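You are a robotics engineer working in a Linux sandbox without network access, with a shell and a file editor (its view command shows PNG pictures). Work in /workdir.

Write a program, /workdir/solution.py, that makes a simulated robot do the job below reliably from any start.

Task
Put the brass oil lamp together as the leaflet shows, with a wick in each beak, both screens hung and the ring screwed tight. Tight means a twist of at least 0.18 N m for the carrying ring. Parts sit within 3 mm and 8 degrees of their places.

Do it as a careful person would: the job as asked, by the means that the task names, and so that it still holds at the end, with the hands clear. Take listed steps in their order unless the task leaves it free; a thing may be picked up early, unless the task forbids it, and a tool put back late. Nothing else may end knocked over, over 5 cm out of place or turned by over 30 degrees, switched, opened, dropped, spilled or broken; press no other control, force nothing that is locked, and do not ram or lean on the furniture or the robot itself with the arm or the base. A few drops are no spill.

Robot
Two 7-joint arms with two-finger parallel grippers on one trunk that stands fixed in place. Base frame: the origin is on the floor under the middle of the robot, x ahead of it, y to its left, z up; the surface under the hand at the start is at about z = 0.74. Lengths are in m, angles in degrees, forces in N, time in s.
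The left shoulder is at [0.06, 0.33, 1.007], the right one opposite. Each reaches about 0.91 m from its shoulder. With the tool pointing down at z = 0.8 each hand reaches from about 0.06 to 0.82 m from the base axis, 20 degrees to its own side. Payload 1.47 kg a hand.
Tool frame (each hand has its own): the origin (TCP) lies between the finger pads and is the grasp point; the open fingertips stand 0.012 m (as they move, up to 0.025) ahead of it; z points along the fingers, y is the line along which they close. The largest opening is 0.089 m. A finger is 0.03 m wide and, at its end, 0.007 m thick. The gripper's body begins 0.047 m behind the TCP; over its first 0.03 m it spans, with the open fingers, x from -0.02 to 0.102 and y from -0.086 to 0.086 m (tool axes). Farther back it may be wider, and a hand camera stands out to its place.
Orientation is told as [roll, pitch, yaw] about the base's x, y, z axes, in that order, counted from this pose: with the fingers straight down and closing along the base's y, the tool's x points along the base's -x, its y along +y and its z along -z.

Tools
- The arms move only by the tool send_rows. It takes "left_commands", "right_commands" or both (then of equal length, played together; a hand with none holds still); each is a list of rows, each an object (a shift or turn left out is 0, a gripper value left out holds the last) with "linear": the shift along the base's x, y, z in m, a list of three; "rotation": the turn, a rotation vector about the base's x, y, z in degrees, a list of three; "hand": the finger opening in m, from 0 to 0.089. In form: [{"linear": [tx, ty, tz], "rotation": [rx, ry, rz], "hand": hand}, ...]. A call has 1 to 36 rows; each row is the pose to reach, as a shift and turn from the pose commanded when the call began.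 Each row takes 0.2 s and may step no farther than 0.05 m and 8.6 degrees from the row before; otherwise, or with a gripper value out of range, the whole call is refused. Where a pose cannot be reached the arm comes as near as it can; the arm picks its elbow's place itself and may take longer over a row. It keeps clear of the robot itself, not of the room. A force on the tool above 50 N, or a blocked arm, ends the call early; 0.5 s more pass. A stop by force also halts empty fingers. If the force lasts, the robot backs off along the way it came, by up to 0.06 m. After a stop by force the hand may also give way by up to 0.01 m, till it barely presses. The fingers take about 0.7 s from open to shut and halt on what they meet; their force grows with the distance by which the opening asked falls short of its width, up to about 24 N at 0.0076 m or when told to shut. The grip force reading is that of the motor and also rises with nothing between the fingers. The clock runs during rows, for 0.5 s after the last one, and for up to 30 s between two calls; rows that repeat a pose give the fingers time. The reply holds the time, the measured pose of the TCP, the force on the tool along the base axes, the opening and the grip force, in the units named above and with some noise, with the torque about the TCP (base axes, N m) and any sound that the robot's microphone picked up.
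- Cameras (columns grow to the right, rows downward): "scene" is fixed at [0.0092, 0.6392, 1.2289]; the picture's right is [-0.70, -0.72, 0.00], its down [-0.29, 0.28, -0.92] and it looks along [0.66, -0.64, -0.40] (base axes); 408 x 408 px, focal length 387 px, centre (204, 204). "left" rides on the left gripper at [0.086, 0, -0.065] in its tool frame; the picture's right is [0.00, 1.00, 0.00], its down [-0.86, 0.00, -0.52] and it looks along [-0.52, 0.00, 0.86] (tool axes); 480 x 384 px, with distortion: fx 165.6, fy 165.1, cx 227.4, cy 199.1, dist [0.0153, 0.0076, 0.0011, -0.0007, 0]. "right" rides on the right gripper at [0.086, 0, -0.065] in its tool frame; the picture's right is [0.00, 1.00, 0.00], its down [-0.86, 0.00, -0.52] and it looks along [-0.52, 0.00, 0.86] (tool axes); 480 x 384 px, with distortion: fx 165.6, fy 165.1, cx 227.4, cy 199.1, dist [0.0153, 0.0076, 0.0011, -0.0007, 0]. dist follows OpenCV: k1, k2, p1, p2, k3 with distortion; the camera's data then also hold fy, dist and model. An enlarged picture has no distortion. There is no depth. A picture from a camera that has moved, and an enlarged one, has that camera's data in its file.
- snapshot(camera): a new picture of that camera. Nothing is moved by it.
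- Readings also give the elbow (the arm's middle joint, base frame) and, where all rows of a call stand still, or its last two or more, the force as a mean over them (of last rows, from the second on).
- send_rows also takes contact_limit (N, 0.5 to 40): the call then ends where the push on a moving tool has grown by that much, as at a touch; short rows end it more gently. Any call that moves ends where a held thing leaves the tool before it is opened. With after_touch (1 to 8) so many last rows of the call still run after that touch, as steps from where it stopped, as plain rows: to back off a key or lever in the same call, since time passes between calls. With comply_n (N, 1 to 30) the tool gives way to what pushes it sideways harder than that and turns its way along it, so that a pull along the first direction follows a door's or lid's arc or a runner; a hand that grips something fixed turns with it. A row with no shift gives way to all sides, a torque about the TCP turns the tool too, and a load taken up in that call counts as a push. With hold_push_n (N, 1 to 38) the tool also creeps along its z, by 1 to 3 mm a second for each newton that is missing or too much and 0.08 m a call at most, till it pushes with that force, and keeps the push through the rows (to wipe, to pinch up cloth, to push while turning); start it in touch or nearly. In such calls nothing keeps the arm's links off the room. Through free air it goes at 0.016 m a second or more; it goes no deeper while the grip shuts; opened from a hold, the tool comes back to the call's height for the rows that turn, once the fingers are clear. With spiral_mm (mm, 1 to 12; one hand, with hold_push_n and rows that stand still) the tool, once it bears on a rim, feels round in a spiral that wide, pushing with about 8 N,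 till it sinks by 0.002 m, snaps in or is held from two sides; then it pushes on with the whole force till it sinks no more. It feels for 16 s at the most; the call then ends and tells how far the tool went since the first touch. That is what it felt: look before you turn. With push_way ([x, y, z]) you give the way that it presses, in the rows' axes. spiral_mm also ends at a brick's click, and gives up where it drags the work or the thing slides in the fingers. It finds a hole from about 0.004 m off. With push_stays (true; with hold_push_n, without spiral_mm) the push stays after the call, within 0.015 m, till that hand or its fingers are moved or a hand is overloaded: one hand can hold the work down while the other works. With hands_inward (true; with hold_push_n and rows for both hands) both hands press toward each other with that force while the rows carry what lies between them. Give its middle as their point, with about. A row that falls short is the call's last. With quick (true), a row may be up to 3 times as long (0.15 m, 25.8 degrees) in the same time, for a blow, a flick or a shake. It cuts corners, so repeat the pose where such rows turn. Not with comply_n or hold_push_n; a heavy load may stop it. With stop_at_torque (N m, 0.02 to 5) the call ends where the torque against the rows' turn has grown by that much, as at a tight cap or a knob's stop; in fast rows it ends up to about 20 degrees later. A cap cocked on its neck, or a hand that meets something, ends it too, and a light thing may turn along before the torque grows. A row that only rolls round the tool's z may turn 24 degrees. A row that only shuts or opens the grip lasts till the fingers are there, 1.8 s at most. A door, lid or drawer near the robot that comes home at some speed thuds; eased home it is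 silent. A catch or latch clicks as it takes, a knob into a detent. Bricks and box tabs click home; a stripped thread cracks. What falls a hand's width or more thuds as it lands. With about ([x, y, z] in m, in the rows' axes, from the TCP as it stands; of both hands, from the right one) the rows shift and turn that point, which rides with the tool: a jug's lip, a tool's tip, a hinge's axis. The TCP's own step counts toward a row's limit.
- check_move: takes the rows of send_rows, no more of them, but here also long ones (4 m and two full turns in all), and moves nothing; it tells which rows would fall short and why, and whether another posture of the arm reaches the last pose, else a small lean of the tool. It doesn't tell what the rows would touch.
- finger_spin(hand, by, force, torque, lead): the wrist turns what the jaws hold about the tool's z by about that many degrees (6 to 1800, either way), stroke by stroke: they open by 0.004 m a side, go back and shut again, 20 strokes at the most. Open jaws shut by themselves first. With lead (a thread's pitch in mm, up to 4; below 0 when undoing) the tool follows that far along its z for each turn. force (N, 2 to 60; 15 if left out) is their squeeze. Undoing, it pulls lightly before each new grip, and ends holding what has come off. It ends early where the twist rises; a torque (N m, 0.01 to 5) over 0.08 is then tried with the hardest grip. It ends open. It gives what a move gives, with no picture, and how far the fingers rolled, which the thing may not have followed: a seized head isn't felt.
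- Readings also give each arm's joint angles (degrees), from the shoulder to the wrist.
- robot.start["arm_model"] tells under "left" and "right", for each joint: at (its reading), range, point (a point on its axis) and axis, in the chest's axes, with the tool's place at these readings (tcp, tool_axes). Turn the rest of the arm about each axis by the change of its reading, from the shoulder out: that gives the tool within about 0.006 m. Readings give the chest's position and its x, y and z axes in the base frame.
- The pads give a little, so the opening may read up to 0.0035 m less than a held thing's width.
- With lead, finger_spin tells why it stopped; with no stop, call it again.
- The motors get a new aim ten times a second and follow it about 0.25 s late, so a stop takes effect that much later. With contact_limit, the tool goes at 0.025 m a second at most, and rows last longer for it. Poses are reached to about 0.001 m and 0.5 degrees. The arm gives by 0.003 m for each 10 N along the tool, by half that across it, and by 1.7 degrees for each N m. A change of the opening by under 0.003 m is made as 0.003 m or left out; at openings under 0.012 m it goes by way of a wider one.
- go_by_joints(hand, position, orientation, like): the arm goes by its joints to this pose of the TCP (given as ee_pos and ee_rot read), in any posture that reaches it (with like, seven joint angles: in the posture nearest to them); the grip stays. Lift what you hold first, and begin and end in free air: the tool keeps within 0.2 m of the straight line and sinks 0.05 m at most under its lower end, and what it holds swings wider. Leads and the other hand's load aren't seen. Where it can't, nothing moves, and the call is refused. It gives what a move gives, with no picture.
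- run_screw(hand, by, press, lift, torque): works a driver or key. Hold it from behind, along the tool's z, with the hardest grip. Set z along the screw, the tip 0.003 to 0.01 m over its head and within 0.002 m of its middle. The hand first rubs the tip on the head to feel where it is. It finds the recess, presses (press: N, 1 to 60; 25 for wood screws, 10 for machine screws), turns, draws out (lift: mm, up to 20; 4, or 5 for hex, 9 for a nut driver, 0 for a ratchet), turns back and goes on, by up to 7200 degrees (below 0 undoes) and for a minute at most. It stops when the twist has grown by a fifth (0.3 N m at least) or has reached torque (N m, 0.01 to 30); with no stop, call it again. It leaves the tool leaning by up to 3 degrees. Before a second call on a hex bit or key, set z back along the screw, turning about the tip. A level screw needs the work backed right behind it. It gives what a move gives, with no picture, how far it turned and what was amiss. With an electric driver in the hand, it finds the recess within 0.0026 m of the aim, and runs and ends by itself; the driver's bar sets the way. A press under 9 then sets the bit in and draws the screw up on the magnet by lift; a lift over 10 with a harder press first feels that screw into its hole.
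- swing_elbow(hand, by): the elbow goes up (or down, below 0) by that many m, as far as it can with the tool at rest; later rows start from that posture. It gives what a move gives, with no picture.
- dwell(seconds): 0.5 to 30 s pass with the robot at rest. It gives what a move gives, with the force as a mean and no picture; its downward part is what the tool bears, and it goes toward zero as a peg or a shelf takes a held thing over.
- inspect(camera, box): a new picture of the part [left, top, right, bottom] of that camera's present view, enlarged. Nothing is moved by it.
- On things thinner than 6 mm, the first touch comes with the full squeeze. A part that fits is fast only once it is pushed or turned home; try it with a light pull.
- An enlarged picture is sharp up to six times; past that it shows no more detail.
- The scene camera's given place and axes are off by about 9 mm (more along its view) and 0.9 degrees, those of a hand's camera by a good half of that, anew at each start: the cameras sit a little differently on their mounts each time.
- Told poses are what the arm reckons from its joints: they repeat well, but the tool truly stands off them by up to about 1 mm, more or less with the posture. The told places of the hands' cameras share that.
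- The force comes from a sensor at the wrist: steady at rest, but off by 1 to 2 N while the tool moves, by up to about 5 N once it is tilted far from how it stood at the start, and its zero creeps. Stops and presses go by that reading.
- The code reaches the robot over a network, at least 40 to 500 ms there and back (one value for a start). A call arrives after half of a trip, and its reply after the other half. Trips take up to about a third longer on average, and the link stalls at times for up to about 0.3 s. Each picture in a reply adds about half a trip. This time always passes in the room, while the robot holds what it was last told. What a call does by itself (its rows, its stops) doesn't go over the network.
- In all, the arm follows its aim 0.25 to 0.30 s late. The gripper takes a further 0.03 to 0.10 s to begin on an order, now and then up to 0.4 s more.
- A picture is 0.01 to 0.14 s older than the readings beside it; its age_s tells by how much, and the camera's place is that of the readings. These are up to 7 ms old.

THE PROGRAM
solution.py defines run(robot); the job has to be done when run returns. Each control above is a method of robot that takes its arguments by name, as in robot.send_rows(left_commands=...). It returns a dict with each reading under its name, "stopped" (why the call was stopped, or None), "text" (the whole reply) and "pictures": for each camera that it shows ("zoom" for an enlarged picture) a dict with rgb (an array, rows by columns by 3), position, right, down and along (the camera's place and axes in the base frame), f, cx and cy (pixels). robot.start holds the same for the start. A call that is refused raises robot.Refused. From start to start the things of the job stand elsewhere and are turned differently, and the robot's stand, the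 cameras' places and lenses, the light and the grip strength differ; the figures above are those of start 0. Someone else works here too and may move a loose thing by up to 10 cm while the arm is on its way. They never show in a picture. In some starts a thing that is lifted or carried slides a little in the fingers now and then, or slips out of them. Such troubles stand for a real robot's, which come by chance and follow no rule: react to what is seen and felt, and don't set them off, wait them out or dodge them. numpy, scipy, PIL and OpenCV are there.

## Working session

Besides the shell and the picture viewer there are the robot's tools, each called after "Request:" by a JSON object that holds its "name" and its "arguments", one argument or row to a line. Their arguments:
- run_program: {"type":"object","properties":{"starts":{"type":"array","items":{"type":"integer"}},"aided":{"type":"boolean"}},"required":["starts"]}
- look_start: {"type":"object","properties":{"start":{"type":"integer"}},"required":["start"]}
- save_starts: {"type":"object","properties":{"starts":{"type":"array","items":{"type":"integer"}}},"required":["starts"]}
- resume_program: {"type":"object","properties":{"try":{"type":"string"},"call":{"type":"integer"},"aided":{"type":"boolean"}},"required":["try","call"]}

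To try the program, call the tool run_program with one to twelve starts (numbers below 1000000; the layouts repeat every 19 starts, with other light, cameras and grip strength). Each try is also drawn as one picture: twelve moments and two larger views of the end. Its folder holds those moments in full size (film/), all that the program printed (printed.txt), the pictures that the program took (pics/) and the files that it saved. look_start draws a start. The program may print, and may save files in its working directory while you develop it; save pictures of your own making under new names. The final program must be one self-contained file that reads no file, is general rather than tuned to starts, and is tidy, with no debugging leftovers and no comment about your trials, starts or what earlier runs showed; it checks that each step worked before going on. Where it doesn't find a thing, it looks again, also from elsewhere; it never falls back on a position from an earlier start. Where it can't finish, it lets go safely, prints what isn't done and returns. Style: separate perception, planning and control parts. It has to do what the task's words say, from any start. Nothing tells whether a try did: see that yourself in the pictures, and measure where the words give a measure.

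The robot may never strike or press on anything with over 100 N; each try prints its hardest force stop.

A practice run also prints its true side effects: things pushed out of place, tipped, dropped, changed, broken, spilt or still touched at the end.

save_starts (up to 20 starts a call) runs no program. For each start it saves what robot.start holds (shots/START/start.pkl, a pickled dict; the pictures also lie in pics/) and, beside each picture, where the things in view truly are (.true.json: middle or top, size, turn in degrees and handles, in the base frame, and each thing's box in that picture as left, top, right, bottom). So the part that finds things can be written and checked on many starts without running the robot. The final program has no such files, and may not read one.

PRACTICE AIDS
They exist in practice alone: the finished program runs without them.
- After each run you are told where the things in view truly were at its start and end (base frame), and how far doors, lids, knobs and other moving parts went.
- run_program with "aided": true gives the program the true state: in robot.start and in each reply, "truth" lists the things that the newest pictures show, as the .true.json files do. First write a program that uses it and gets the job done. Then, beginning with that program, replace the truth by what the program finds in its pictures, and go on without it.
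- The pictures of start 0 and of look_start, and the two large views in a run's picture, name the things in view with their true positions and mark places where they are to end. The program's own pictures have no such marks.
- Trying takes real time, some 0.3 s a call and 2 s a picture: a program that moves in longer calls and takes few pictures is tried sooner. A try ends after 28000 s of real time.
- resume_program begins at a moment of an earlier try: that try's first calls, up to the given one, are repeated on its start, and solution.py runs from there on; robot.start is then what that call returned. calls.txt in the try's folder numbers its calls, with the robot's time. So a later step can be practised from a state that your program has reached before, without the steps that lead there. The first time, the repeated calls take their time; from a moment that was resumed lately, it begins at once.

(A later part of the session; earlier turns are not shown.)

Request:
{"name": "run_program", "arguments": {
  "starts": [0,1],
  "aided": true
}}

```text
start 0: the program ran to its end; ended at 809 s after 409 calls; force stops 0; side effects: none; picture: runs/015_start0/film.png
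truly, at the start (base frame, m): lamp foot middle [0.744, -0.048, 0.844], turned -88.0 degrees; lamp baluster middle [0.87, 0.082, 0.759], turned 124.0 degrees; drip dish middle [0.667, 0.102, 0.75], turned -98.0 degrees; brass bead middle [0.64, -0.112, 0.75], turned 13.0 degrees; oil font middle [0.484, 0.035, 0.755], turned 56.0 degrees; wick holder middle [0.618, -0.514, 0.757], turned -165.0 degrees; wick holder middle [0.728, -0.139, 0.757], turned -88.0 degrees; wick holder middle [0.444, -0.466, 0.747], turned 17.0 degrees; wick holder middle [0.761, -0.381, 0.757], turned -130.0 degrees; domed cover middle [0.618, 0.414, 0.753], turned -74.0 degrees; screen arm middle [0.661, -0.472, 0.751], turned 175.0 degrees; lamp screen middle [0.555, -0.11, 0.746], turned 170.0 degrees; lamp screen middle [0.541, -0.205, 0.746], turned 154.0 degrees; carrying ring middle [0.601, -0.318, 0.748], turned 21.0 degrees; wick stand middle [0.46, -0.34, 0.753], turned -99.0 degrees; screen rest middle [0.687, -0.3, 0.772], turned -90.0 degrees
truly, at the end (base frame, m): lamp foot middle [0.47, 0.03, 0.844], turned -90.0 degrees; lamp baluster middle [0.47, 0.03, 0.799], turned -11.0 degrees; drip dish middle [0.47, 0.029, 0.828], turned 78.0 degrees; brass bead middle [0.47, 0.029, 0.848], turned 84.0 degrees; oil font middle [0.47, 0.03, 0.873], turned 129.0 degrees; wick holder middle [0.439, 0.069, 0.893], turned -39.0 degrees; wick holder middle [0.431, -0.002, 0.893], turned -67.0 degrees; wick holder middle [0.501, -0.009, 0.893], turned 144.0 degrees; wick holder middle [0.509, 0.061, 0.893], turned -90.0 degrees; domed cover middle [0.47, 0.029, 0.901], turned -116.0 degrees; screen arm middle [0.47, 0.03, 0.925], turned -53.0 degrees; lamp screen middle [0.517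, -0.032, 0.916], turned -53.0 degrees; lamp screen middle [0.405, 0.121, 0.749], turned 12.0 degrees; carrying ring middle [0.47, 0.029, 0.965], turned -174.0 degrees; wick stand middle [0.46, -0.34, 0.753], turned -99.0 degrees
the fingers did not get hold of the drip dish

start 1: the program ran to its end; ended at 605 s after 330 calls; force stops 0; side effects: ol arm is still touched; picture: runs/015_start1/film.png
truly, at the start (base frame, m): lamp foot middle [0.65, -0.189, 0.844], turned -1.0 degrees; lamp baluster middle [0.516, 0.337, 0.759], turned 121.0 degrees; drip dish middle [0.621, 0.05, 0.75], turned -101.0 degrees; brass bead middle [0.446, 0.053, 0.75], turned 145.0 degrees; oil font middle [0.398, 0.169, 0.755], turned 93.0 degrees; wick holder middle [0.494, -0.036, 0.757], turned -113.0 degrees; wick holder middle [0.394, -0.286, 0.747], turned -128.0 degrees; wick holder middle [0.536, -0.586, 0.757], turned -89.0 degrees; wick holder middle [0.364, -0.258, 0.757], turned 177.0 degrees; domed cover middle [0.684, 0.181, 0.753], turned 94.0 degrees; screen arm middle [0.465, -0.184, 0.751], turned 98.0 degrees; lamp screen middle [0.676, -0.059, 0.746], turned 133.0 degrees; lamp screen middle [0.443, -0.27, 0.746], turned 113.0 degrees; carrying ring middle [0.593, -0.539, 0.748], turned -72.0 degrees; wick stand middle [0.372, -0.4, 0.753], turned -90.0 degrees; screen rest middle [0.557, -0.384, 0.772], turned -105.0 degrees
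truly, at the end (base frame, m): lamp foot middle [0.367, -0.001, 0.844], turned 2.0 degrees; lamp baluster middle [0.367, -0.001, 0.799], turned 81.0 degrees; drip dish middle [0.367, -0.002, 0.828], turned -34.0 degrees; brass bead middle [0.367, -0.002, 0.848], turned 31.0 degrees; oil font middle [0.367, -0.002, 0.873], turned 44.0 degrees; wick holder middle [0.332, 0.034, 0.893], turned -122.0 degrees; wick holder middle [0.402, 0.033, 0.893], turned -74.0 degrees; wick holder middle [0.331, -0.037, 0.893], turned -6.0 degrees; wick holder middle [0.402, -0.038, 0.893], turned -179.0 degrees; domed cover middle [0.367, -0.002, 0.901], turned 67.0 degrees; screen arm middle [0.366, -0.003, 0.986], turned 134.0 degrees; lamp screen middle [0.676, -0.059, 0.746], turned 133.0 degrees; lamp screen middle [0.443, -0.27, 0.746], turned 113.0 degrees; carrying ring middle [0.593, -0.539, 0.748], turned -72.0 degrees; wick stand middle [0.372, -0.4, 0.753], turned -90.0 degrees; screen rest middle [0.557, -0.384, 0.772], turned -105.0 degrees
the drip dish slipped out of the fingers
the oil font slipped out of the fingers
the screen arm does not go into its seat
```

```bash
cd /workdir && grep -v " zoom " runs/015_start0/log.txt | cut -c1-210 | sed -n '14,112p'
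```

```text
  23 t32 l joints  P[ 309.5  379.7 1109.8] F[-0.1 -0.1  0.4] T[ 4. -1.  1.] g88.8 
  24 t36 r joints dq [ 4.8  3.1 -2.8  0.  -3.1  0.1  2.5] P[ 514.5 -306.2 1079.7] F[0.1 0.3 0. ] T[-5.  3. -2.] g88.8 
  25 t38 r joints dq [ 4.3  3.6 -1.9 -0.3 -3.4  1.7  2.8] P[ 496.5 -312.1 1061.9] F[-0.1  0.1  0.1] T[-2.  0. -1.] g88.8 
  28 t41 r joints  P[ 623.7 -259.4 1074.4] F[ 0.1 -0.2 -0.2] T[1. 1. 1.] g88.8 
  31 t45 r joints  P[ 703.8 -295.6 1049.7] F[ 0.1  0.1 -0.1] T[-3.  0.  0.] g88.8 
  34 t47 r joints  P[ 604.2 -342.5 1060.7] F[0.1 0.  0.2] T[-1.  1. -1.] g88.8 
MAKE_ROOM
PICK <left grip [0] cost 0.0 at [483.6  35.6 783.9] z[ 0.  0. -1.]>
  37 t68 r joints  P[ 310.1 -379.8 1109.4] F[ 0.1 -0.1  0. ] T[0. 1. 1.] g88.8 
  38 t69 l rows n=1 P[ 309.9  379.6 1109.9] F[ 0.   0.  -0.1] T[ 1.  0. -1.] g68.8 
  39 t72 l joints  P[483.8  34.7 868.2] F[ 0.1 -0.1  0. ] T[ 2.  1. -1.] g68.8 
CONFIRM oil font True d[-0.1 -0.5  0. ] r[-0. -0.  0.]
  41 t74 l rows n=1 P[483.1  36.1 869.7] F[-0.1 -0.2  0.2] T[ 5. -1.  0.] g68.8 
  42 t78 l rows n=21 contact_limit=4 P[484.   35.3 783.3] F[0.1 0.  0.4] T[1. 2. 1.] g68.8 
  43 t80 l rows n=1 P[484.1  35.2 783.4] F[0.2 0.  0.4] T[1. 3. 0.] g52.0 
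  44 t83 l rows n=9 P[483.1  35.3 869.1] F[-0.1 -0.1 -2.5] T[ 3. -2.  0.] g52.0 
SET_DOWN left
  45 t85 l joints  P[509.4 268.5 860.1] F[ 0.1 -0.2 -2.5] T[3. 1. 2.] g52.0 
  46 t91 l rows n=23 contact_limit=3 P[510.8 268.3 783.4] F[ 0.   0.  -2.1] T[0. 0. 1.] g52.0 STOP stopped in row 23 (left hand): the force on the tool changed by as much as was asked; the commanded pose now li
  47 t92 l rows n=1 P[511.  268.2 783.6] F[-0.2 -0.1 -0.1] T[ 2. -3.  1.] g68.8 
  48 t94 l rows n=6 P[509.5 267.7 868.1] F[-0.3 -0.2 -0.2] T[ 4. -4.  0.] g68.8 
PICK <right grip [2] cost 0.2 at [739.6 -48.7 929.6] z[ 0.4  0.1 -0.9]>
  49 t96 l joints  P[ 309.7  380.  1110. ] F[ 0.2 -0.2  0.1] T[4. 3. 0.] g68.8 
  50 t98 l rows n=1 P[ 309.5  379.9 1110.3] F[ 0.1 -0.2  0.2] T[5. 2. 0.] g88.8 
  51 t99 r rows n=1 P[ 310.2 -380.  1109.6] F[0.1 0.  0. ] T[-3.  2.  1.] g22.8 
  52 t101 r joints  P[ 565.7 -321.9 1120.8] F[0.3 0.3 0.2] T[-5.  3.  1.] g22.8 
  53 t103 r joints  P[ 739.6  -49.9 1015.3] F[0. 0. 0.] T[-3. -2.  2.] g22.8 
CONFIRM foot True d[-0.4 -0.7  0. ] r[-0.  -0.   0.3]
  55 t106 r rows n=1 P[ 739.   -47.8 1014. ] F[0.1 0.  0. ] T[-1. -1.  2.] g22.8 
  56 t110 r rows n=20 contact_limit=4 P[739.4 -49.3 929.2] F[0.1 0.  0. ] T[-3. -1.  2.] g22.8 
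  57 t112 r rows n=1 P[739.4 -49.5 930. ] F[0.2 0.3 0.3] T[-4.  4.  7.] g6.8 
  58 t115 r rows n=10 P[740.  -49.6 966.1] F[  0.1   0.  -11.5] T[-4.  3.  1.] g6.8 
  59 t122 r rows n=24 P[465.8  28.9 964.8] F[ -0.1   0.  -11.3] T[-5.  0.  1.] g6.8 
  60 t126 r rows n=18 contact_limit=8 P[465.9  28.6 931.5] F[-2.  -1.9 -4.2] T[-7.  8.  2.] g6.8 
  61 t129 r rows n=1 P[464.5  27.3 930. ] F[0.  0.1 0.1] T[-3. -2.  1.] g22.4 
  62 t131 r rows n=6 P[ 466.5   29.9 1012.5] F[0.1 0.1 0.1] T[-5.  0.  1.] g22.4 
MOUNT baluster
PICK <left grip [1] cost 0.6 at [862.   86.9 790.4] z[ 0.5 -0.3 -0.8]>
  63 t133 r joints  P[ 310.  -380.1 1109.6] F[ 0.   0.  -0.2] T[ 0. -1.  0.] g22.4 
  64 t134 r rows n=1 P[ 309.9 -379.9 1110. ] F[ 0.1  0.  -0.1] T[-1.  0.  0.] g88.8 
  65 t136 l rows n=1 P[ 309.5  379.9 1110.2] F[ 0.3 -0.6 -0.1] T[9. 5. 0.] g39.2 
  66 t138 l joints  P[ 661.6  333.8 1096.5] F[ 0.1 -0.1  0.2] T[3. 2. 0.] g39.2 
  67 t140 l joints dq [ 1.7  0.  -3.7 -0.3  4.8  0.7 -2.2] P[861.6  86.7 875.2] F[0.4 0.  0. ] T[ 1.  7. -2.] g39.6 
CONFIRM baluster True d[-1.   0.6  0. ] r[0.  0.  2.5]
  69 t141 l rows n=1 P[861.1  87.4 875.6] F[ 0.2 -0.4 -0.1] T[3. 2. 1.] g39.2 
  70 t146 l rows n=21 contact_limit=4 P[860.9  86.8 790.3] F[ 0.2 -0.3 -0.2] T[3. 2. 0.] g39.2 
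  71 t148 l rows n=1 P[861.   86.6 790.8] F[ 0.2 -0.6  0.3] T[ 0.  3. -2.] g22.8 
  72 t150 l rows n=9 P[860.   87.5 874.9] F[ 0.6 -0.2 -1.2] T[ 5. 11. -1.] g22.8 
INSERT left <left grip [] cost 0.1 at [480.3  32.5 830.8] z[-0.6 -0.1 -0.8]>
  73 t154 l joints  P[ 480.2   32.4 1100.4] F[-0.3 -0.1 -0.7] T[ 4. -9.  0.] g22.8 
  74 t156 l joints  P[ 479.9   32.2 1025.1] F[-0.4 -0.1 -0.9] T[ 2. -9.  1.] g22.8 
LOCATE#3 baluster d[-0.3 -0.1  0.5] r[ 0.  -0.1 -0. ] sup 0.47/127 | foot d[-0.1  0.1  0. ] r[0. 0. 0.] | cam [-0.1  0.1 -0.1]
  77 t158 l rows n=5 P[ 481.3   33.1 1009.7] F[-0.1  0.  -0.9] T[ 1. -7.  2.] g22.8 
LOCATE#4 baluster d[-0.1 -0.2  0.4] r[ 0. -0. -0.] sup 0.54/136 | foot d[-0.3 -0.3  0. ] r[0. 0. 0.] | cam [ 0.1 -0.1 -0. ]
  80 t160 l rows n=3 P[ 480.5   32.4 1004.3] F[ 0.1  0.1 -0.7] T[ 2. -5.  1.] g22.8 
  81 t168 l rows n=36 contact_limit=6 P[480.5  31.9 868.5] F[-0.2 -0.1 -0.9] T[ 3. -8.  0.] g22.0 
  82 t171 l rows n=12 contact_limit=6 P[480.6  32.6 830.5] F[-1.6 -0.1  3.3] T[-1. -5.  4.] g22.0 
  83 t173 l rows n=1 P[480.6  32.6 830.5] F[0.  0.2 0.5] T[ 0. -6.  3.] g40.4 
  84 t176 l rows n=13 P[ 480.9   32.7 1024. ] F[-0.1  0.   0.3] T[ 2. -5.  0.] g40.4 
MOUNT drip dish
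PICK <right grip [0] cost 0.2 at [666.9  97.1 778.7] z[ 0.   0.6 -0.8]>
  85 t180 l joints  P[ 309.7  380.5 1109.6] F[ 0.1 -0.1  0.4] T[4. 1. 0.] g40.4 
  86 t181 l rows n=1 P[ 310.   380.2 1109.7] F[ 0.1 -0.1  0.4] T[4. 1. 0.] g88.8 
  87 t183 r rows n=1 P[ 309.9 -380.  1109.7] F[ 0.3 -0.1  0. ] T[1. 2. 1.] g37.6 
  88 t185 r joints  P[ 587.  -218.1 1023. ] F[0.2 0.  0.2] T[-1.  2.  0.] g37.6 
  89 t188 r joints  P[667.2  97.6 863.8] F[0.2 0.  0.2] T[-3.  1.  4.] g37.6 
CONFIRM drip dish True d[ 0.4 -1.5  0. ] r[-0.   0.   1.2]
  91 t189 r rows n=1 P[667.   95.7 863.5] F[ 0.1 -0.2 -0.1] T[1. 1. 4.] g37.6 
  92 t194 r rows n=20 contact_limit=4 P[667.4  95.4 778.9] F[ 0.  -0.2  0. ] T[1. 0. 2.] g37.6 
  93 t195 r rows n=1 P[667.4  95.3 778.9] F[ 0.  -0.3  0. ] T[ 2. -1.  2.] g0.0 
  94 t196 r rows n=1 P[667.4  95.3 778.9] F[ 0.2 -0.3  0. ] T[1. 1. 4.] g38.0 
  95 t198 r rows n=6 P[667.6  95.2 863.7] F[ 0.1 -0.1  0. ] T[0. 1. 3.] g38.0 
MISHAP in pick the fingers did not get hold of the drip dish
MISHAP in mount the fingers did not get hold of the drip dish
TAKE_STOCK
  96 t201 r joints  P[ 575.8 -231.6 1029.9] F[ 0.1 -0.1  0. ] T[ 0.  0. -1.] g38.0 
  97 t204 r joints  P[ 309.9 -379.9 1110. ] F[ 0.1 -0.2  0. ] T[2. 1. 1.] g38.0 
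  98 t206 r rows n=1 P[ 309.8 -379.9 1110.4] F[ 0.2 -0.2  0. ] T[1. 2. 1.] g88.4 
  99 t209 l joints  P[ 424.6  325.8 1008.2] F[ 0.5 -0.4  0.3] T[4. 6. 1.] g88.8 
  100 t213 l joints  P[ 498.2  167.5 1062.4] F[0.5 0.  0.4] T[2. 6. 0.] g88.8 
  103 t215 l joints  P[ 569.8  147.8 1029.7] F[ 0.4 -0.3  0.4] T[5. 5. 0.] g88.8 
  104 t217 l joints  P[ 624.2  114.2 1075.6] F[ 0.7 -0.1  0.5] T[ 2. 11.  1.] g88.8 
  107 t222 l joints  P[ 702.9  152.1 1050.8] F[ 0.5 -0.3  0.2] T[ 6.  8. -1.] g88.8 
  110 t224 l joints  P[ 603.3  199.  1060.3] F[ 0.5 -0.5  0.7] T[8. 7. 0.] g88.8 
  113 t227 l joints  P[ 309.3  379.9 1109.5] F[ 0.6 -0.4  0.6] T[10. 10. -1.] g88.8 
  114 t230 r joints  P[ 400.3 -383.1  973.3] F[ 0.5  0.1 -0.2] T[-1.  9. -4.] g88.4 
  115 t233 r joints  P[ 496.7 -311.8 1062.5] F[0.1 0.1 0. ] T[-2.  1. -3.] g88.4 
  118 t236 r joints  P[ 623.5 -258.8 1074.4] F[ 0.5 -0.3 -0.1] T[2. 5. 0.] g88.4 
  121 t240 r joints  P[ 704.  -295.4 1050.2] F[ 0.2 -0.1 -0.4] T[ 1.  2. -1.] g88.4 
  124 t243 r joints  P[ 604.7 -342.  1060.7] F[ 0.3 -0.1 -0.2] T[ 0.  4. -1.] g88.4 
CONFIRM drip dish False d[0. 0. 0.] r[0. 0. 0.]
MOUNT drip dish
PICK <right grip [0] cost 0.2 at [626.1 143.  778.7] z[-0.2  0.6 -0.8]>
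  127 t247 r rows n=1 P[ 604.7 -342.  1060.6] F[ 0.3 -0.1 -0.2] T[ 1.  4. -1.] g37.6 
  128 t250 r joints  P[626.3 143.6 863.9] F[ 0.2 -0.3 -0.1] T[1. 2. 4.] g37.6 
CONFIRM drip dish True d[ 0.3 -2.   0. ] r[-0.  -0.  -0.3]
  130 t251 r rows n=1 P[626.2 140.3 863.9] F[ 0.2 -0.4 -0.3] T[6. 4. 2.] g37.6 
  131 t256 r rows n=21 contact_limit=4 P[626.1 141.2 778.1] F[ 0.1 -0.4 -0.1] T[4. 2. 0.] g37.6 
  132 t257 r rows n=1 P[626.2 141.1 778.2] F[ 0.2 -0.3  0. ] T[3. 5. 2.] g22.0 
```

View /workdir/runs/015_start0/film.png

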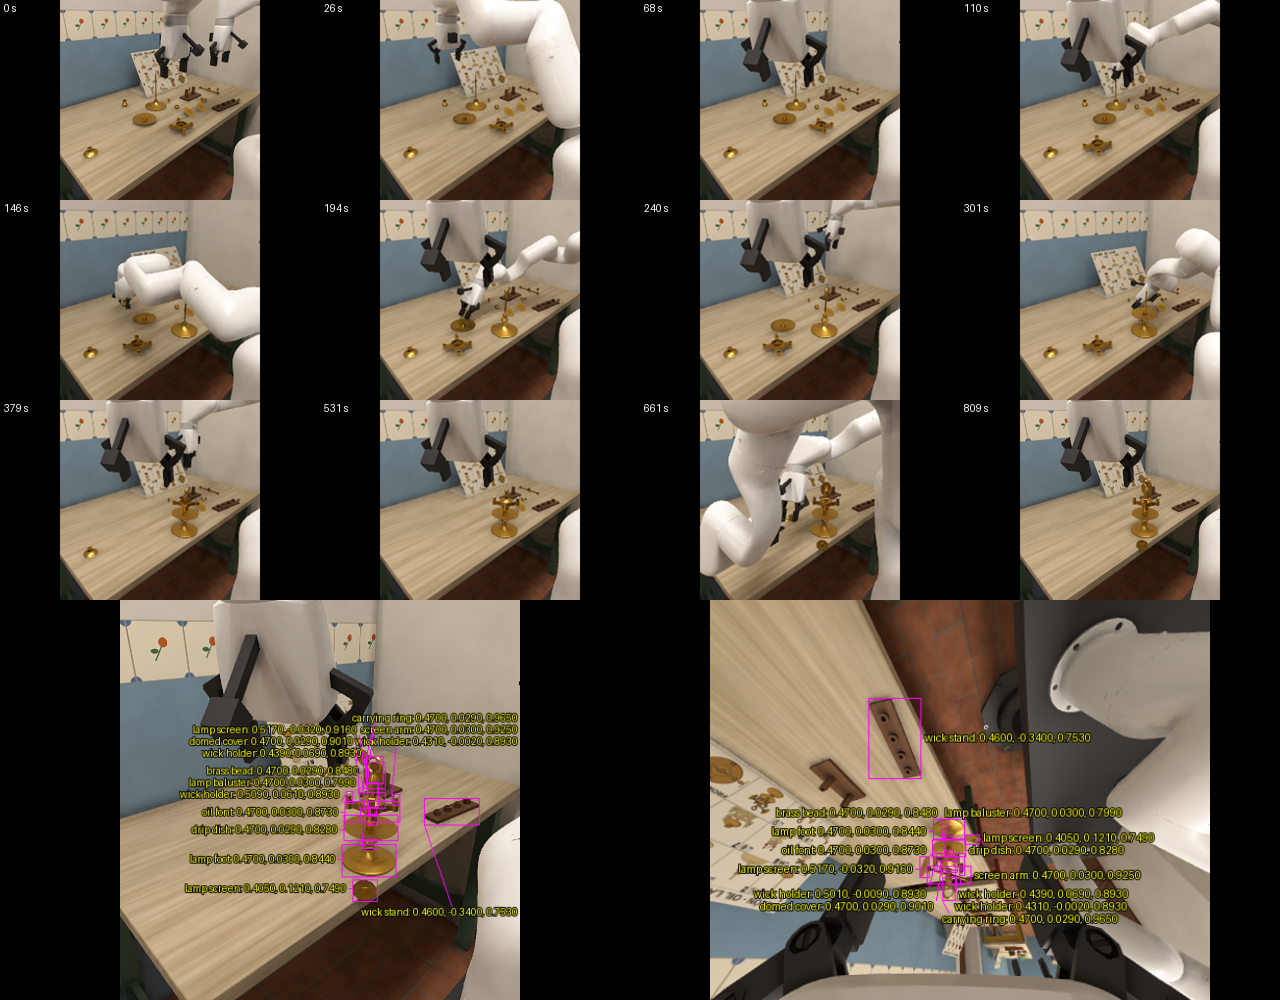

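```bash
cd /workdir && cat > dev/lg.sh <<'EOF'
#!/bin/bash
# lg.sh run_dir [from-pattern] [to-pattern] : key events of a log
sed -n "/${2:-FIRST_LOOK}/,/${3:-^END}/p" /workdir/runs/$1/log.txt | grep -v " zoom " | grep -E "^[A-Z]|contact_limit|STOP|>>|hold_push|Error|File" | sed -E 's/ +/ /g; s/\[ /[/g; s/STOP stopped in row ([0-9]+) \([a-z]+ hand\): the force on the tool changed.*/TOUCH \1/; s/contact_limit=/c/; s/ rows / /; s/-0\.([] ])/0\1/g; s/([0-9])\.([] ])/\1\2/g; s/ r\[0 0 0\]//g' | cut -c1-190
EOF
chmod +x dev/lg.sh; dev/lg.sh 015_start0 "MOUNT brass\|MOUNT bead" "MOUNT carrying" | grep -v "^MOUNT"
```

```text
PICK <left grip [0] cost 0.1 at [635.6 -112.1 771.2] z[0.6 0.1 -0.8]>
CONFIRM bead True d[0 0 0] r[0 0 1.5]
 154 t301 l n=21 c4 P[635.9 -112.2 770.8] F[1 -0.2 0.5] T[2 17 4] g42.0 
INSERT left <left grip [] cost 0.1 at [470 25.4 869 ] z[0 0.6 -0.8]>
LOCATE#24 bead d[0 -0.1 1.1] sup 0.84/66 | foot d[0.7 -0.2 0 ] | cam [-0.2 -0.2 -0.2]
LOCATE#25 bead d[0.5 0 -0.1] sup 0.95/60 | foot d[-0.5 1.8 0 ] | cam [0.2 0 -0.1]
 165 t321 l n=36 c6 P[470 25.6 868.9] F[0 0.5 3.4] T[1 17 8] g26.8 
PICK <left grip [0] cost 0.0 at [511.1 268.8 784 ] z[0 0 -1]>
CONFIRM oil font True d[0 0 0] r[0 0 -0.1]
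 173 t337 l n=21 c4 P[511.4 269.2 783.4] F[0.9 -0.3 0.6] T[6 13 1] g68.8 
INSERT left <left grip [] cost 0.9 at [470.4 30.7 903.6] z[0 0 -1]>
LOCATE#27 oil font d[0.1 -0.3 0.1] sup 0.95/322 | foot d[-0.3 -0.9 0 ] | cam [0 -0.3 -1.3]
LOCATE#28 oil font d[-0.5 -0.2 -0.2] r[0 -0.1 0 ] sup 0.97/319 | foot d[-0.3 0.5 0 ] | cam [0.3 0.2 -1.2]
 184 t355 l n=28 c6 P[470.3 30.3 902.8] F[0.7 -0.6 -2 ] T[8 10 1] g52.0 
PICK <right grip [0] cost 0.0 at [617.3 -514.9 779.2] z[0 0 -1]>
CONFIRM wick holder True d[-0.4 0.7 0 ] r[0 0 0.3]
 193 t372 r n=20 c4 P[616.7 -514.2 779.7] F[0.4 -0.2 -0.1] T[3 6 0] g28.0 
INSERT right <right grip [] cost 0.0 at [437 67.7 916.1] z[0 0 -1]>
LOCATE#30 wick holder d[0 0 0] sup 0.00/0 | foot d[0.9 -1.1 0 ] r[0 0 -0.2] | cam [-0.3 0.2 -0.8]
LOCATE#31 wick holder d[0 0 0] sup 0.00/0 | foot d[0.1 0.1 0 ] r[0 0 0.1] | cam [-0.3 0.2 -0.6]
 205 t390 r n=18 c6 P[437.8 67.5 914.3] F[0 0.4 1.9] T[1 5 -2] g12.0 
PICK <right grip [0] cost 0.2 at [727.9 -138.8 779.2] z[0 0 -1]>
CONFIRM wick holder True d[-0.5 -1.3 0 ] r[0 0 -1.4]
 212 t402 r n=21 c4 P[727.5 -141.1 779.5] F[0.2 0 -0.1] T[0 3 -1] g27.6 
INSERT right <right grip [] cost 0.0 at [433.2 -3.7 916.3] z[0 0 -1]>
LOCATE#33 wick holder d[0.2 0 -1 ] sup 0.82/23 | foot d[0.1 -0.6 0 ] r[0 0 -1.1] | cam [0.1 0.5 -0.2]
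LOCATE#34 wick holder d[-0.3 0 0 ] sup 0.72/13 | foot d[-0.2 0 0 ] | cam [0 0.4 -0.2]
 223 t418 r n=17 c6 P[432.7 -3.9 914.7] F[-2.7 -2.7 4.2] T[-6 11 -1] g11.6 
PICK <right grip [0] cost 0.5 at [760.5 -381.8 779.2] z[0 0 -1]>
CONFIRM wick holder True d[-0.3 0.1 0 ] r[0 0 0.6]
 230 t433 r n=20 c4 P[760.3 -381.1 779.6] F[0.6 0 -0.2] T[-1 10 -2] g27.6 
INSERT right <right grip [] cost 0.0 at [509.2 61 916 ] z[0 0 -1]>
LOCATE#36 wick holder d[0.6 0 0.2] sup 1.00/12 | foot d[-0.1 0.3 0 ] r[0 0 0.3] | cam [-0.1 0.2 -0.4]
LOCATE#37 wick holder d[-0.1 0 -1.1] sup 1.00/8 | foot d[-0.1 -0.2 0 ] | cam [-0.2 0.3 -0.2]
 240 t449 r n=17 c6 P[508.5 60.7 914.9] F[1 0.4 2.5] T[0 7 -1] g11.6 
PICK <right grip [6] cost 0.4 at [442 -480.5 766.7] z[0 0 -1]>
CONFIRM wick holder True d[-0.2 0.1 0 ] r[0 0 -0.1]
 247 t461 r n=21 c4 P[442.3 -480.5 766.4] F[0.7 -0.2 -0.2] T[2 11 -1] g27.6 
INSERT right <right grip [] cost 0.6 at [516.6 -25.2 904 ] z[-0.6 0.8 0.1]>
LOCATE#39 wick holder d[0.1 0 -0.7] sup 1.00/16 | foot d[0.8 -0.4 0 ] r[0 0 -1.4] | cam [0.4 0.7 -0.7]
LOCATE#40 wick holder d[0 0.1 -0.8] sup 1.00/11 | foot d[0.2 -0.4 0 ] r[0 0 -0.1] | cam [0.4 0.6 -0.4]
 258 t480 r n=17 c6 P[515.9 -26 902.3] F[0.4 -0.4 1.1] T[1 6 6] g11.6 
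PICK <left grip [0] cost 0.0 at [618 414.2 780.8] z[0 0 -1]>
CONFIRM cover True d[0 -0.1 0 ] r[0 0 1]
 269 t504 l n=20 c4 P[618.2 414.7 780.7] F[0.8 -0.6 -0.1] T[10 12 0] g36.8 
INSERT left <left grip [] cost 0.0 at [472 27.9 929 ] z[0 0 -1]>
LOCATE#42 cover d[-0.3 -0.1 0.1] sup 0.94/126 | foot d[-2.1 2 0 ] r[0 0 0.4] | cam [0.7 0 -0.1]
LOCATE#43 cover d[-0.1 -0.2 -0.2] sup 0.92/116 | foot d[-0.2 0.1 0 ] | cam [0.7 0 -0.1]
 280 t522 l n=26 c6 P[470.3 29.4 928.7] F[0.5 -0.2 2 ] T[8 13 0] g20.4 
PICK <right grip [0] cost 0.0 at [661 -472.7 768.8] z[0 0 -1]>
CONFIRM screen arm True d[-0.2 0.3 0 ] r[0 0 -0.1]
 289 t540 r n=20 c4 P[661.1 -472.8 769 ] F[0.5 -0.3 0 ] T[4 7 -2] g37.2 
INSERT right <right grip [] cost 0.0 at [469.1 30.5 942.9] z[0 0 -1]>
LOCATE#45 screen arm d[-0.6 0.3 -0.2] sup 0.94/125 | foot d[1.2 -0.9 0 ] r[0 0 -0.2] | cam [0.2 0.7 -1 ]
LOCATE#46 screen arm d[0 0.3 -0.1] sup 0.97/114 | foot d[-0.3 0.3 0 ] r[0 0 0.1] | cam [-0.3 0.7 -0.4]
 300 t557 r n=21 c6 P[469.6 29.9 942.9] F[-0.7 -1.4 3 ] T[-3 13 -2] g20.8 
PICK <right grip [4] cost 0.0 at [557.1 -110.1 769.2] z[-0.3 0 -1 ]>
CONFIRM screen True d[0.4 -1.6 0 ] r[0 0 -1]
 308 t573 r n=20 c4 P[557 -112.2 768.9] F[0.4 -0.4 -0.4] T[6 9 -3] g64.4 
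INSERT right <right grip [] cost 0.2 at [532.5 -46.6 926.4] z[-0.5 0.6 -0.6]>
LOCATE#48 screen d[-1.2 0 0.8] r[0 1.2 0 ] sup 0.90/114 | foot d[0.4 -0.1 0 ] r[0 0 -0.1] | arm d[0.8 0.1 0 ] r[0 0 -0.3] | cam [0.1 0.6 -0.8]
LOCATE#49 screen d[0.2 0.1 0.1] r[0 0.4 0 ] sup 0.87/110 | foot d[-0.2 0.1 0 ] r[0 0 -0.1] | arm d[-0.2 0.2 0 ] r[0 0 -0.1] | cam [0.3 0.5 -0.8]
 320 t592 r n=17 c6 P[532.6 -46.5 927.4] F[-0.3 -0.9 1.6] T[17 19 7] g48.0 
PICK <right grip [4] cost 0.0 at [543 -205.2 769.2] z[-0.3 0.1 -1 ]>
CONFIRM screen True d[-0.1 -1.7 0 ] r[0 0 -0.2]
 327 t606 r n=21 c4 P[542.6 -206.1 768.8] F[0.5 -0.3 -0.3] T[5 10 -1] g64.0 
INSERT right <right grip [] cost 0.2 at [409.1 106.5 926.3] z[0.5 -0.6 -0.6]>
LOCATE#51 screen d[0.2 0 1.2] r[0 1.4 0 ] sup 0.77/60 | foot d[-0.1 0.1 0 ] | arm d[-4.1 3.6 0 ] r[0 0 0.8] | cam [0.3 0 -1.1]
LOCATE#52 screen d[-1.3 0 1.1] r[0 0.6 0 ] sup 1.00/65 | foot d[-0.2 -0.1 0 ] r[0 0 0.2] | arm d[-0.3 1.9 0 ] r[0 0 -0.6] | cam [0.1 -0.3 -1.3]
 339 t626 r n=17 c6 P[404.1 112.8 928.1] F[-1.4 2.3 0.2] T[-11 -4 -5] g48.0 
 >> heard: thud
```

```bash
cd /workdir && sed -n '/MOUNT carrying/,$p' runs/015_start0/log.txt | grep -v " zoom " | sed -E 's/ +/ /g; s/\[ /[/g' | cut -c1-230
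```

```text
MOUNT carrying ring
PICK <right grip [2] cost 0.1 at [599.5 -315.9 765.5] z[0. -0. -1.]>
 342 t632 r rows n=1 P[404.2 112.2 967.2] F[0.6 0.3 -0.9] T[-14. -2. -6.] g56.8 
 343 t634 r joints P[581.4 -207.7 1114.7] F[0.5 0.1 -0.9] T[-13. -1. -7.] g56.8 
 344 t636 r joints P[599.1 -315.5 850.7] F[0.3 -0.1 -0.4] T[0. 6. -1.] g56.8 
CONFIRM carrying ring True d[-0.1 -0.2 0. ] r[0. 0. -0.]
 346 t638 r rows n=1 P[600. -316.9 850.6] F[0.4 -0.1 -0.4] T[-1. 7. -1.] g56.8 
 347 t643 r rows n=21 contact_limit=4 P[599.3 -315.6 765.8] F[0.5 0. -0.4] T[-2. 8. 0.] g56.8 
 348 t644 r rows n=1 P[599.3 -315.6 765.8] F[0.7 0.1 -0.4] T[-2. 7. -1.] g40.8 
 349 t646 r rows n=9 P[599.4 -316.3 850.7] F[0.5 -0.2 -1. ] T[1. 8. -2.] g40.8 
PASS_OVER right
 350 t651 r joints P[584.5 54.1 940.1] F[0.5 -0.3 -0.9] T[4. 7. 2.] g40.8 
 351 t653 r joints P[481.6 227.1 893.6] F[0.5 -0.4 -1. ] T[5. 10. 2.] g40.8 
 352 t654 l rows n=1 P[310.1 379.6 1110. ] F[1.2 0. -0.5] T[-2. 17. -5.] g21.6 
 353 t658 l joints P[436.9 347.3 908.7] F[1.1 -0.1 0. ] T[-3. 6. -15.] g22.0 
LOCATE#54 carrying ring d[-1.1 0.1 0.2] r[0. -0.4 -0.1] sup 0.99/335 | cam [-0.7 0. 1.4]
 356 t661 l rows n=4 P[452.6 304.9 896.2] F[1. 0.2 -0.3] T[-5. 3. -15.] g21.6 
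 357 t664 l rows n=14 contact_limit=4 P[466.4 268.9 886.2] F[0.8 0.1 -0.5] T[-9. 1. -12.] g21.6 
 358 t665 l rows n=1 P[466.2 269.2 886.5] F[0.6 -0.2 0.6] T[-11. -1. -14.] g7.2 
 359 t666 r rows n=1 P[481.8 226.9 894.4] F[0.3 -0.2 -0.3] T[4. 7. 1.] g48.8 
 360 t668 r rows n=6 P[495.2 194.5 971.2] F[0.5 -0.4 -0.5] T[6. 10. 2.] g48.8 
 361 t671 r joints dq [5.2 -0. -5.2 0. -0.1 -0. -0.1] P[516.1 -180.2 1106.4] F[0.3 0. -0.3] T[1. 4. 2.] g48.8 
 362 t673 r joints P[309.7 -380.3 1110.1] F[0.4 -0.1 -0.5] T[1. 6. 3.] g48.8 
 363 t675 r rows n=1 P[309.6 -380. 1110.3] F[0.3 -0.1 -0.4] T[2. 5. 2.] g88.8 
SCREW_ON left <left grip [] cost 0.0 at [470.1 29.6 1002.7] z[-0. 0. -1.]>
 364 t678 l joints P[483.4 209.1 1143.2] F[1.1 -0.1 -0.8] T[3. 17. 0.] g6.8 
 365 t680 l joints P[470.4 28.6 1040.4] F[1.3 0. -0.9] T[1. 20. 0.] g6.8 
LOCATE#55 carrying ring d[1.4 -0.2 -0.7] r[-0. -0. -0.] sup 0.84/123 | foot d[-0.5 0.5 0. ] r[0. 0. 0.3] | arm d[3.1 -4.6 0. ] r[0. 0. 1.2] | cam [0.2 -0.1 -0.1]
 368 t683 l rows n=5 P[468.6 30. 1025.1] F[1.1 -0.3 -0.5] T[6. 17. 1.] g6.8 
LOCATE#56 carrying ring d[0. -0.2 -0.1] r[-0. -0. -0.] sup 0.81/120 | foot d[-0.1 0.4 0. ] r[0. 0. -0.3] | arm d[-0.7 0.7 0. ] r[0. 0. 0.1] | cam [0.4 0.2 -0.1]
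 371 t685 l rows n=3 P[469.5 29.5 1019.1] F[1.2 -0.3 -0.8] T[6. 17. 0.] g6.8 
 372 t689 l rows n=18 contact_limit=3 P[470. 29.7 1005.5] F[3.9 2. -0.4] T[-4. 13. 0.] g6.8 STOP stopped in row 16 (left hand): the force on the tool changed by as much as was asked; the commanded pose now lies on the row's line, 
 373 t697 l rows n=36 hold_push_n=4 stop_at_torque=0.3 P[469.6 29.6 1005. ] F[2. 2.9 3.6] T[7. 23. 3.] g6.8 
 374 t699 l rows n=1 P[469.2 29.2 1004.8] F[1. -0.1 -0.4] T[2. 14. 0.] g57.6 
 375 t702 l rows n=9 P[468.8 29. 1002.1] F[0.8 0. -0.4] T[0. 13. 0.] g57.6 
 376 t703 l rows n=1 P[469.3 28.7 1002.4] F[2.4 -1. -0.2] T[-3. 13. 0.] g6.8 
 377 t711 l rows n=36 hold_push_n=4 stop_at_torque=0.3 P[470.5 30.6 1002.2] F[3.8 2. 4.4] T[25. 10. 3.] g6.8 
 378 t712 l rows n=1 P[470.2 30.8 1001.7] F[1.3 0. -0.3] T[1. 19. 0.] g58.0 
 379 t715 l rows n=9 P[468.6 28.9 999.4] F[1.3 -0.1 -0.3] T[1. 19. 0.] g58.0 
 380 t716 l rows n=1 P[468.8 28.4 999.3] F[2.7 -1. 0.1] T[-5. 13. -2.] g6.8 
 381 t724 l rows n=36 hold_push_n=4 stop_at_torque=0.3 P[470.8 30.9 999. ] F[4. 2.1 4.5] T[5. 24. 4.] g6.8 
 382 t726 l rows n=1 P[470.6 31.1 998.7] F[1. 0. 0.] T[1. 16. 0.] g58.0 
 383 t729 l rows n=9 P[468.5 29.3 996.1] F[1.2 0. -0.3] T[0. 19. 0.] g58.0 
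 384 t730 l rows n=1 P[469.3 28.8 996.3] F[3.4 -1.8 -0.2] T[2. 15. -3.] g6.8 
 385 t738 l rows n=36 hold_push_n=4 stop_at_torque=0.3 P[470.2 30.5 995.9] F[3.6 2.3 2.7] T[5. 28. 3.] g6.8 
 386 t740 l rows n=1 P[470.1 30.5 995.9] F[1.1 -0.3 -0.2] T[5. 18. 1.] g57.6 
 387 t743 l rows n=9 P[468.5 28.9 993.4] F[1.1 0. -0.3] T[0. 16. 1.] g57.6 
 388 t744 l rows n=1 P[469. 28.5 993.2] F[3.1 -1.5 -0.1] T[-3. 12. -2.] g6.8 
 389 t752 l rows n=36 hold_push_n=4 stop_at_torque=0.3 P[470.8 30.8 992.5] F[4. 2.8 3. ] T[1. 24. 3.] g6.8 
 390 t754 l rows n=1 P[470.6 30.7 992.2] F[0.9 0.1 -0.4] T[-1. 15. -1.] g57.6 
 391 t756 l rows n=9 P[468.9 28.9 990.2] F[1. -0.3 -0.1] T[5. 14. -1.] g57.6 
 392 t758 l rows n=1 P[468.9 28.3 990.1] F[3. -1.5 -0.1] T[-2. 13. -4.] g6.8 
 393 t766 l rows n=36 hold_push_n=4 stop_at_torque=0.3 P[470.8 30.7 989.5] F[3.7 2.2 5. ] T[1. 24. 3.] g6.8 
 394 t767 l rows n=1 P[470.5 30.9 989.1] F[0.9 0.1 0.1] T[-1. 14. 0.] g57.6 
 395 t770 l rows n=9 P[468.3 28.8 986.8] F[0.8 0.2 -0.1] T[-1. 11. 0.] g57.6 
 396 t771 l rows n=1 P[469. 28.5 986.9] F[3.3 -1.5 0. ] T[-5. 12. 1.] g6.8 
 397 t779 l rows n=36 hold_push_n=4 stop_at_torque=0.3 P[470.5 30.7 986.3] F[3.9 2.4 2.7] T[-1. 21. 3.] g6.8 
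 398 t781 l rows n=1 P[470.3 30.8 986.1] F[0.9 0.2 -0.3] T[-3. 14. 0.] g57.6 
 399 t784 l rows n=9 P[468.7 28.7 983.7] F[1. 0. -0.1] T[0. 14. 0.] g57.6 
 400 t785 l rows n=1 P[469.1 28.3 983.5] F[3.2 -1.7 0. ] T[-5. 9. 2.] g7.2 
 401 t793 l rows n=36 hold_push_n=4 stop_at_torque=0.3 P[470.7 30.5 983.2] F[3.6 2.8 2.7] T[3. 28. 14.] g7.2 
 402 t795 l rows n=1 P[470.5 30.5 983.1] F[1.1 0.3 -0.3] T[-3. 16. 0.] g58.0 
 403 t797 l rows n=9 P[468. 29. 980.5] F[1. 0.1 -0.4] T[-1. 16. 1.] g58.0 
 404 t799 l rows n=1 P[469.1 28.3 980.4] F[2.9 -1.9 -0.3] T[-4. 6. 10.] g7.2 
 405 t803 l rows n=36 hold_push_n=4 stop_at_torque=0.3 P[468.5 29.2 980.5] F[1.3 0.5 0.3] T[-6. 12. -22.] g7.2 STOP stopped in row 11 (left hand): the torque grew by the amount asked; the commanded pose is now the measured one
 406 t804 l rows n=1 P[468.5 29.2 980.5] F[0.9 0.2 -0.3] T[-3. 14. 0.] g39.6 
 407 t806 l rows n=4 P[468.4 29.2 1040.1] F[1. -0.1 -0.4] T[1. 16. 0.] g39.2 
 408 t807 l joints P[309.7 380.1 1110.5] F[1.1 0.3 -0.3] T[-4. 16. -4.] g39.2 
 409 t809 l rows n=1 P[309.6 380. 1110.4] F[1. 0.2 -0.2] T[-4. 14. -3.] g88.8 
END cpu 46 calls 409
```

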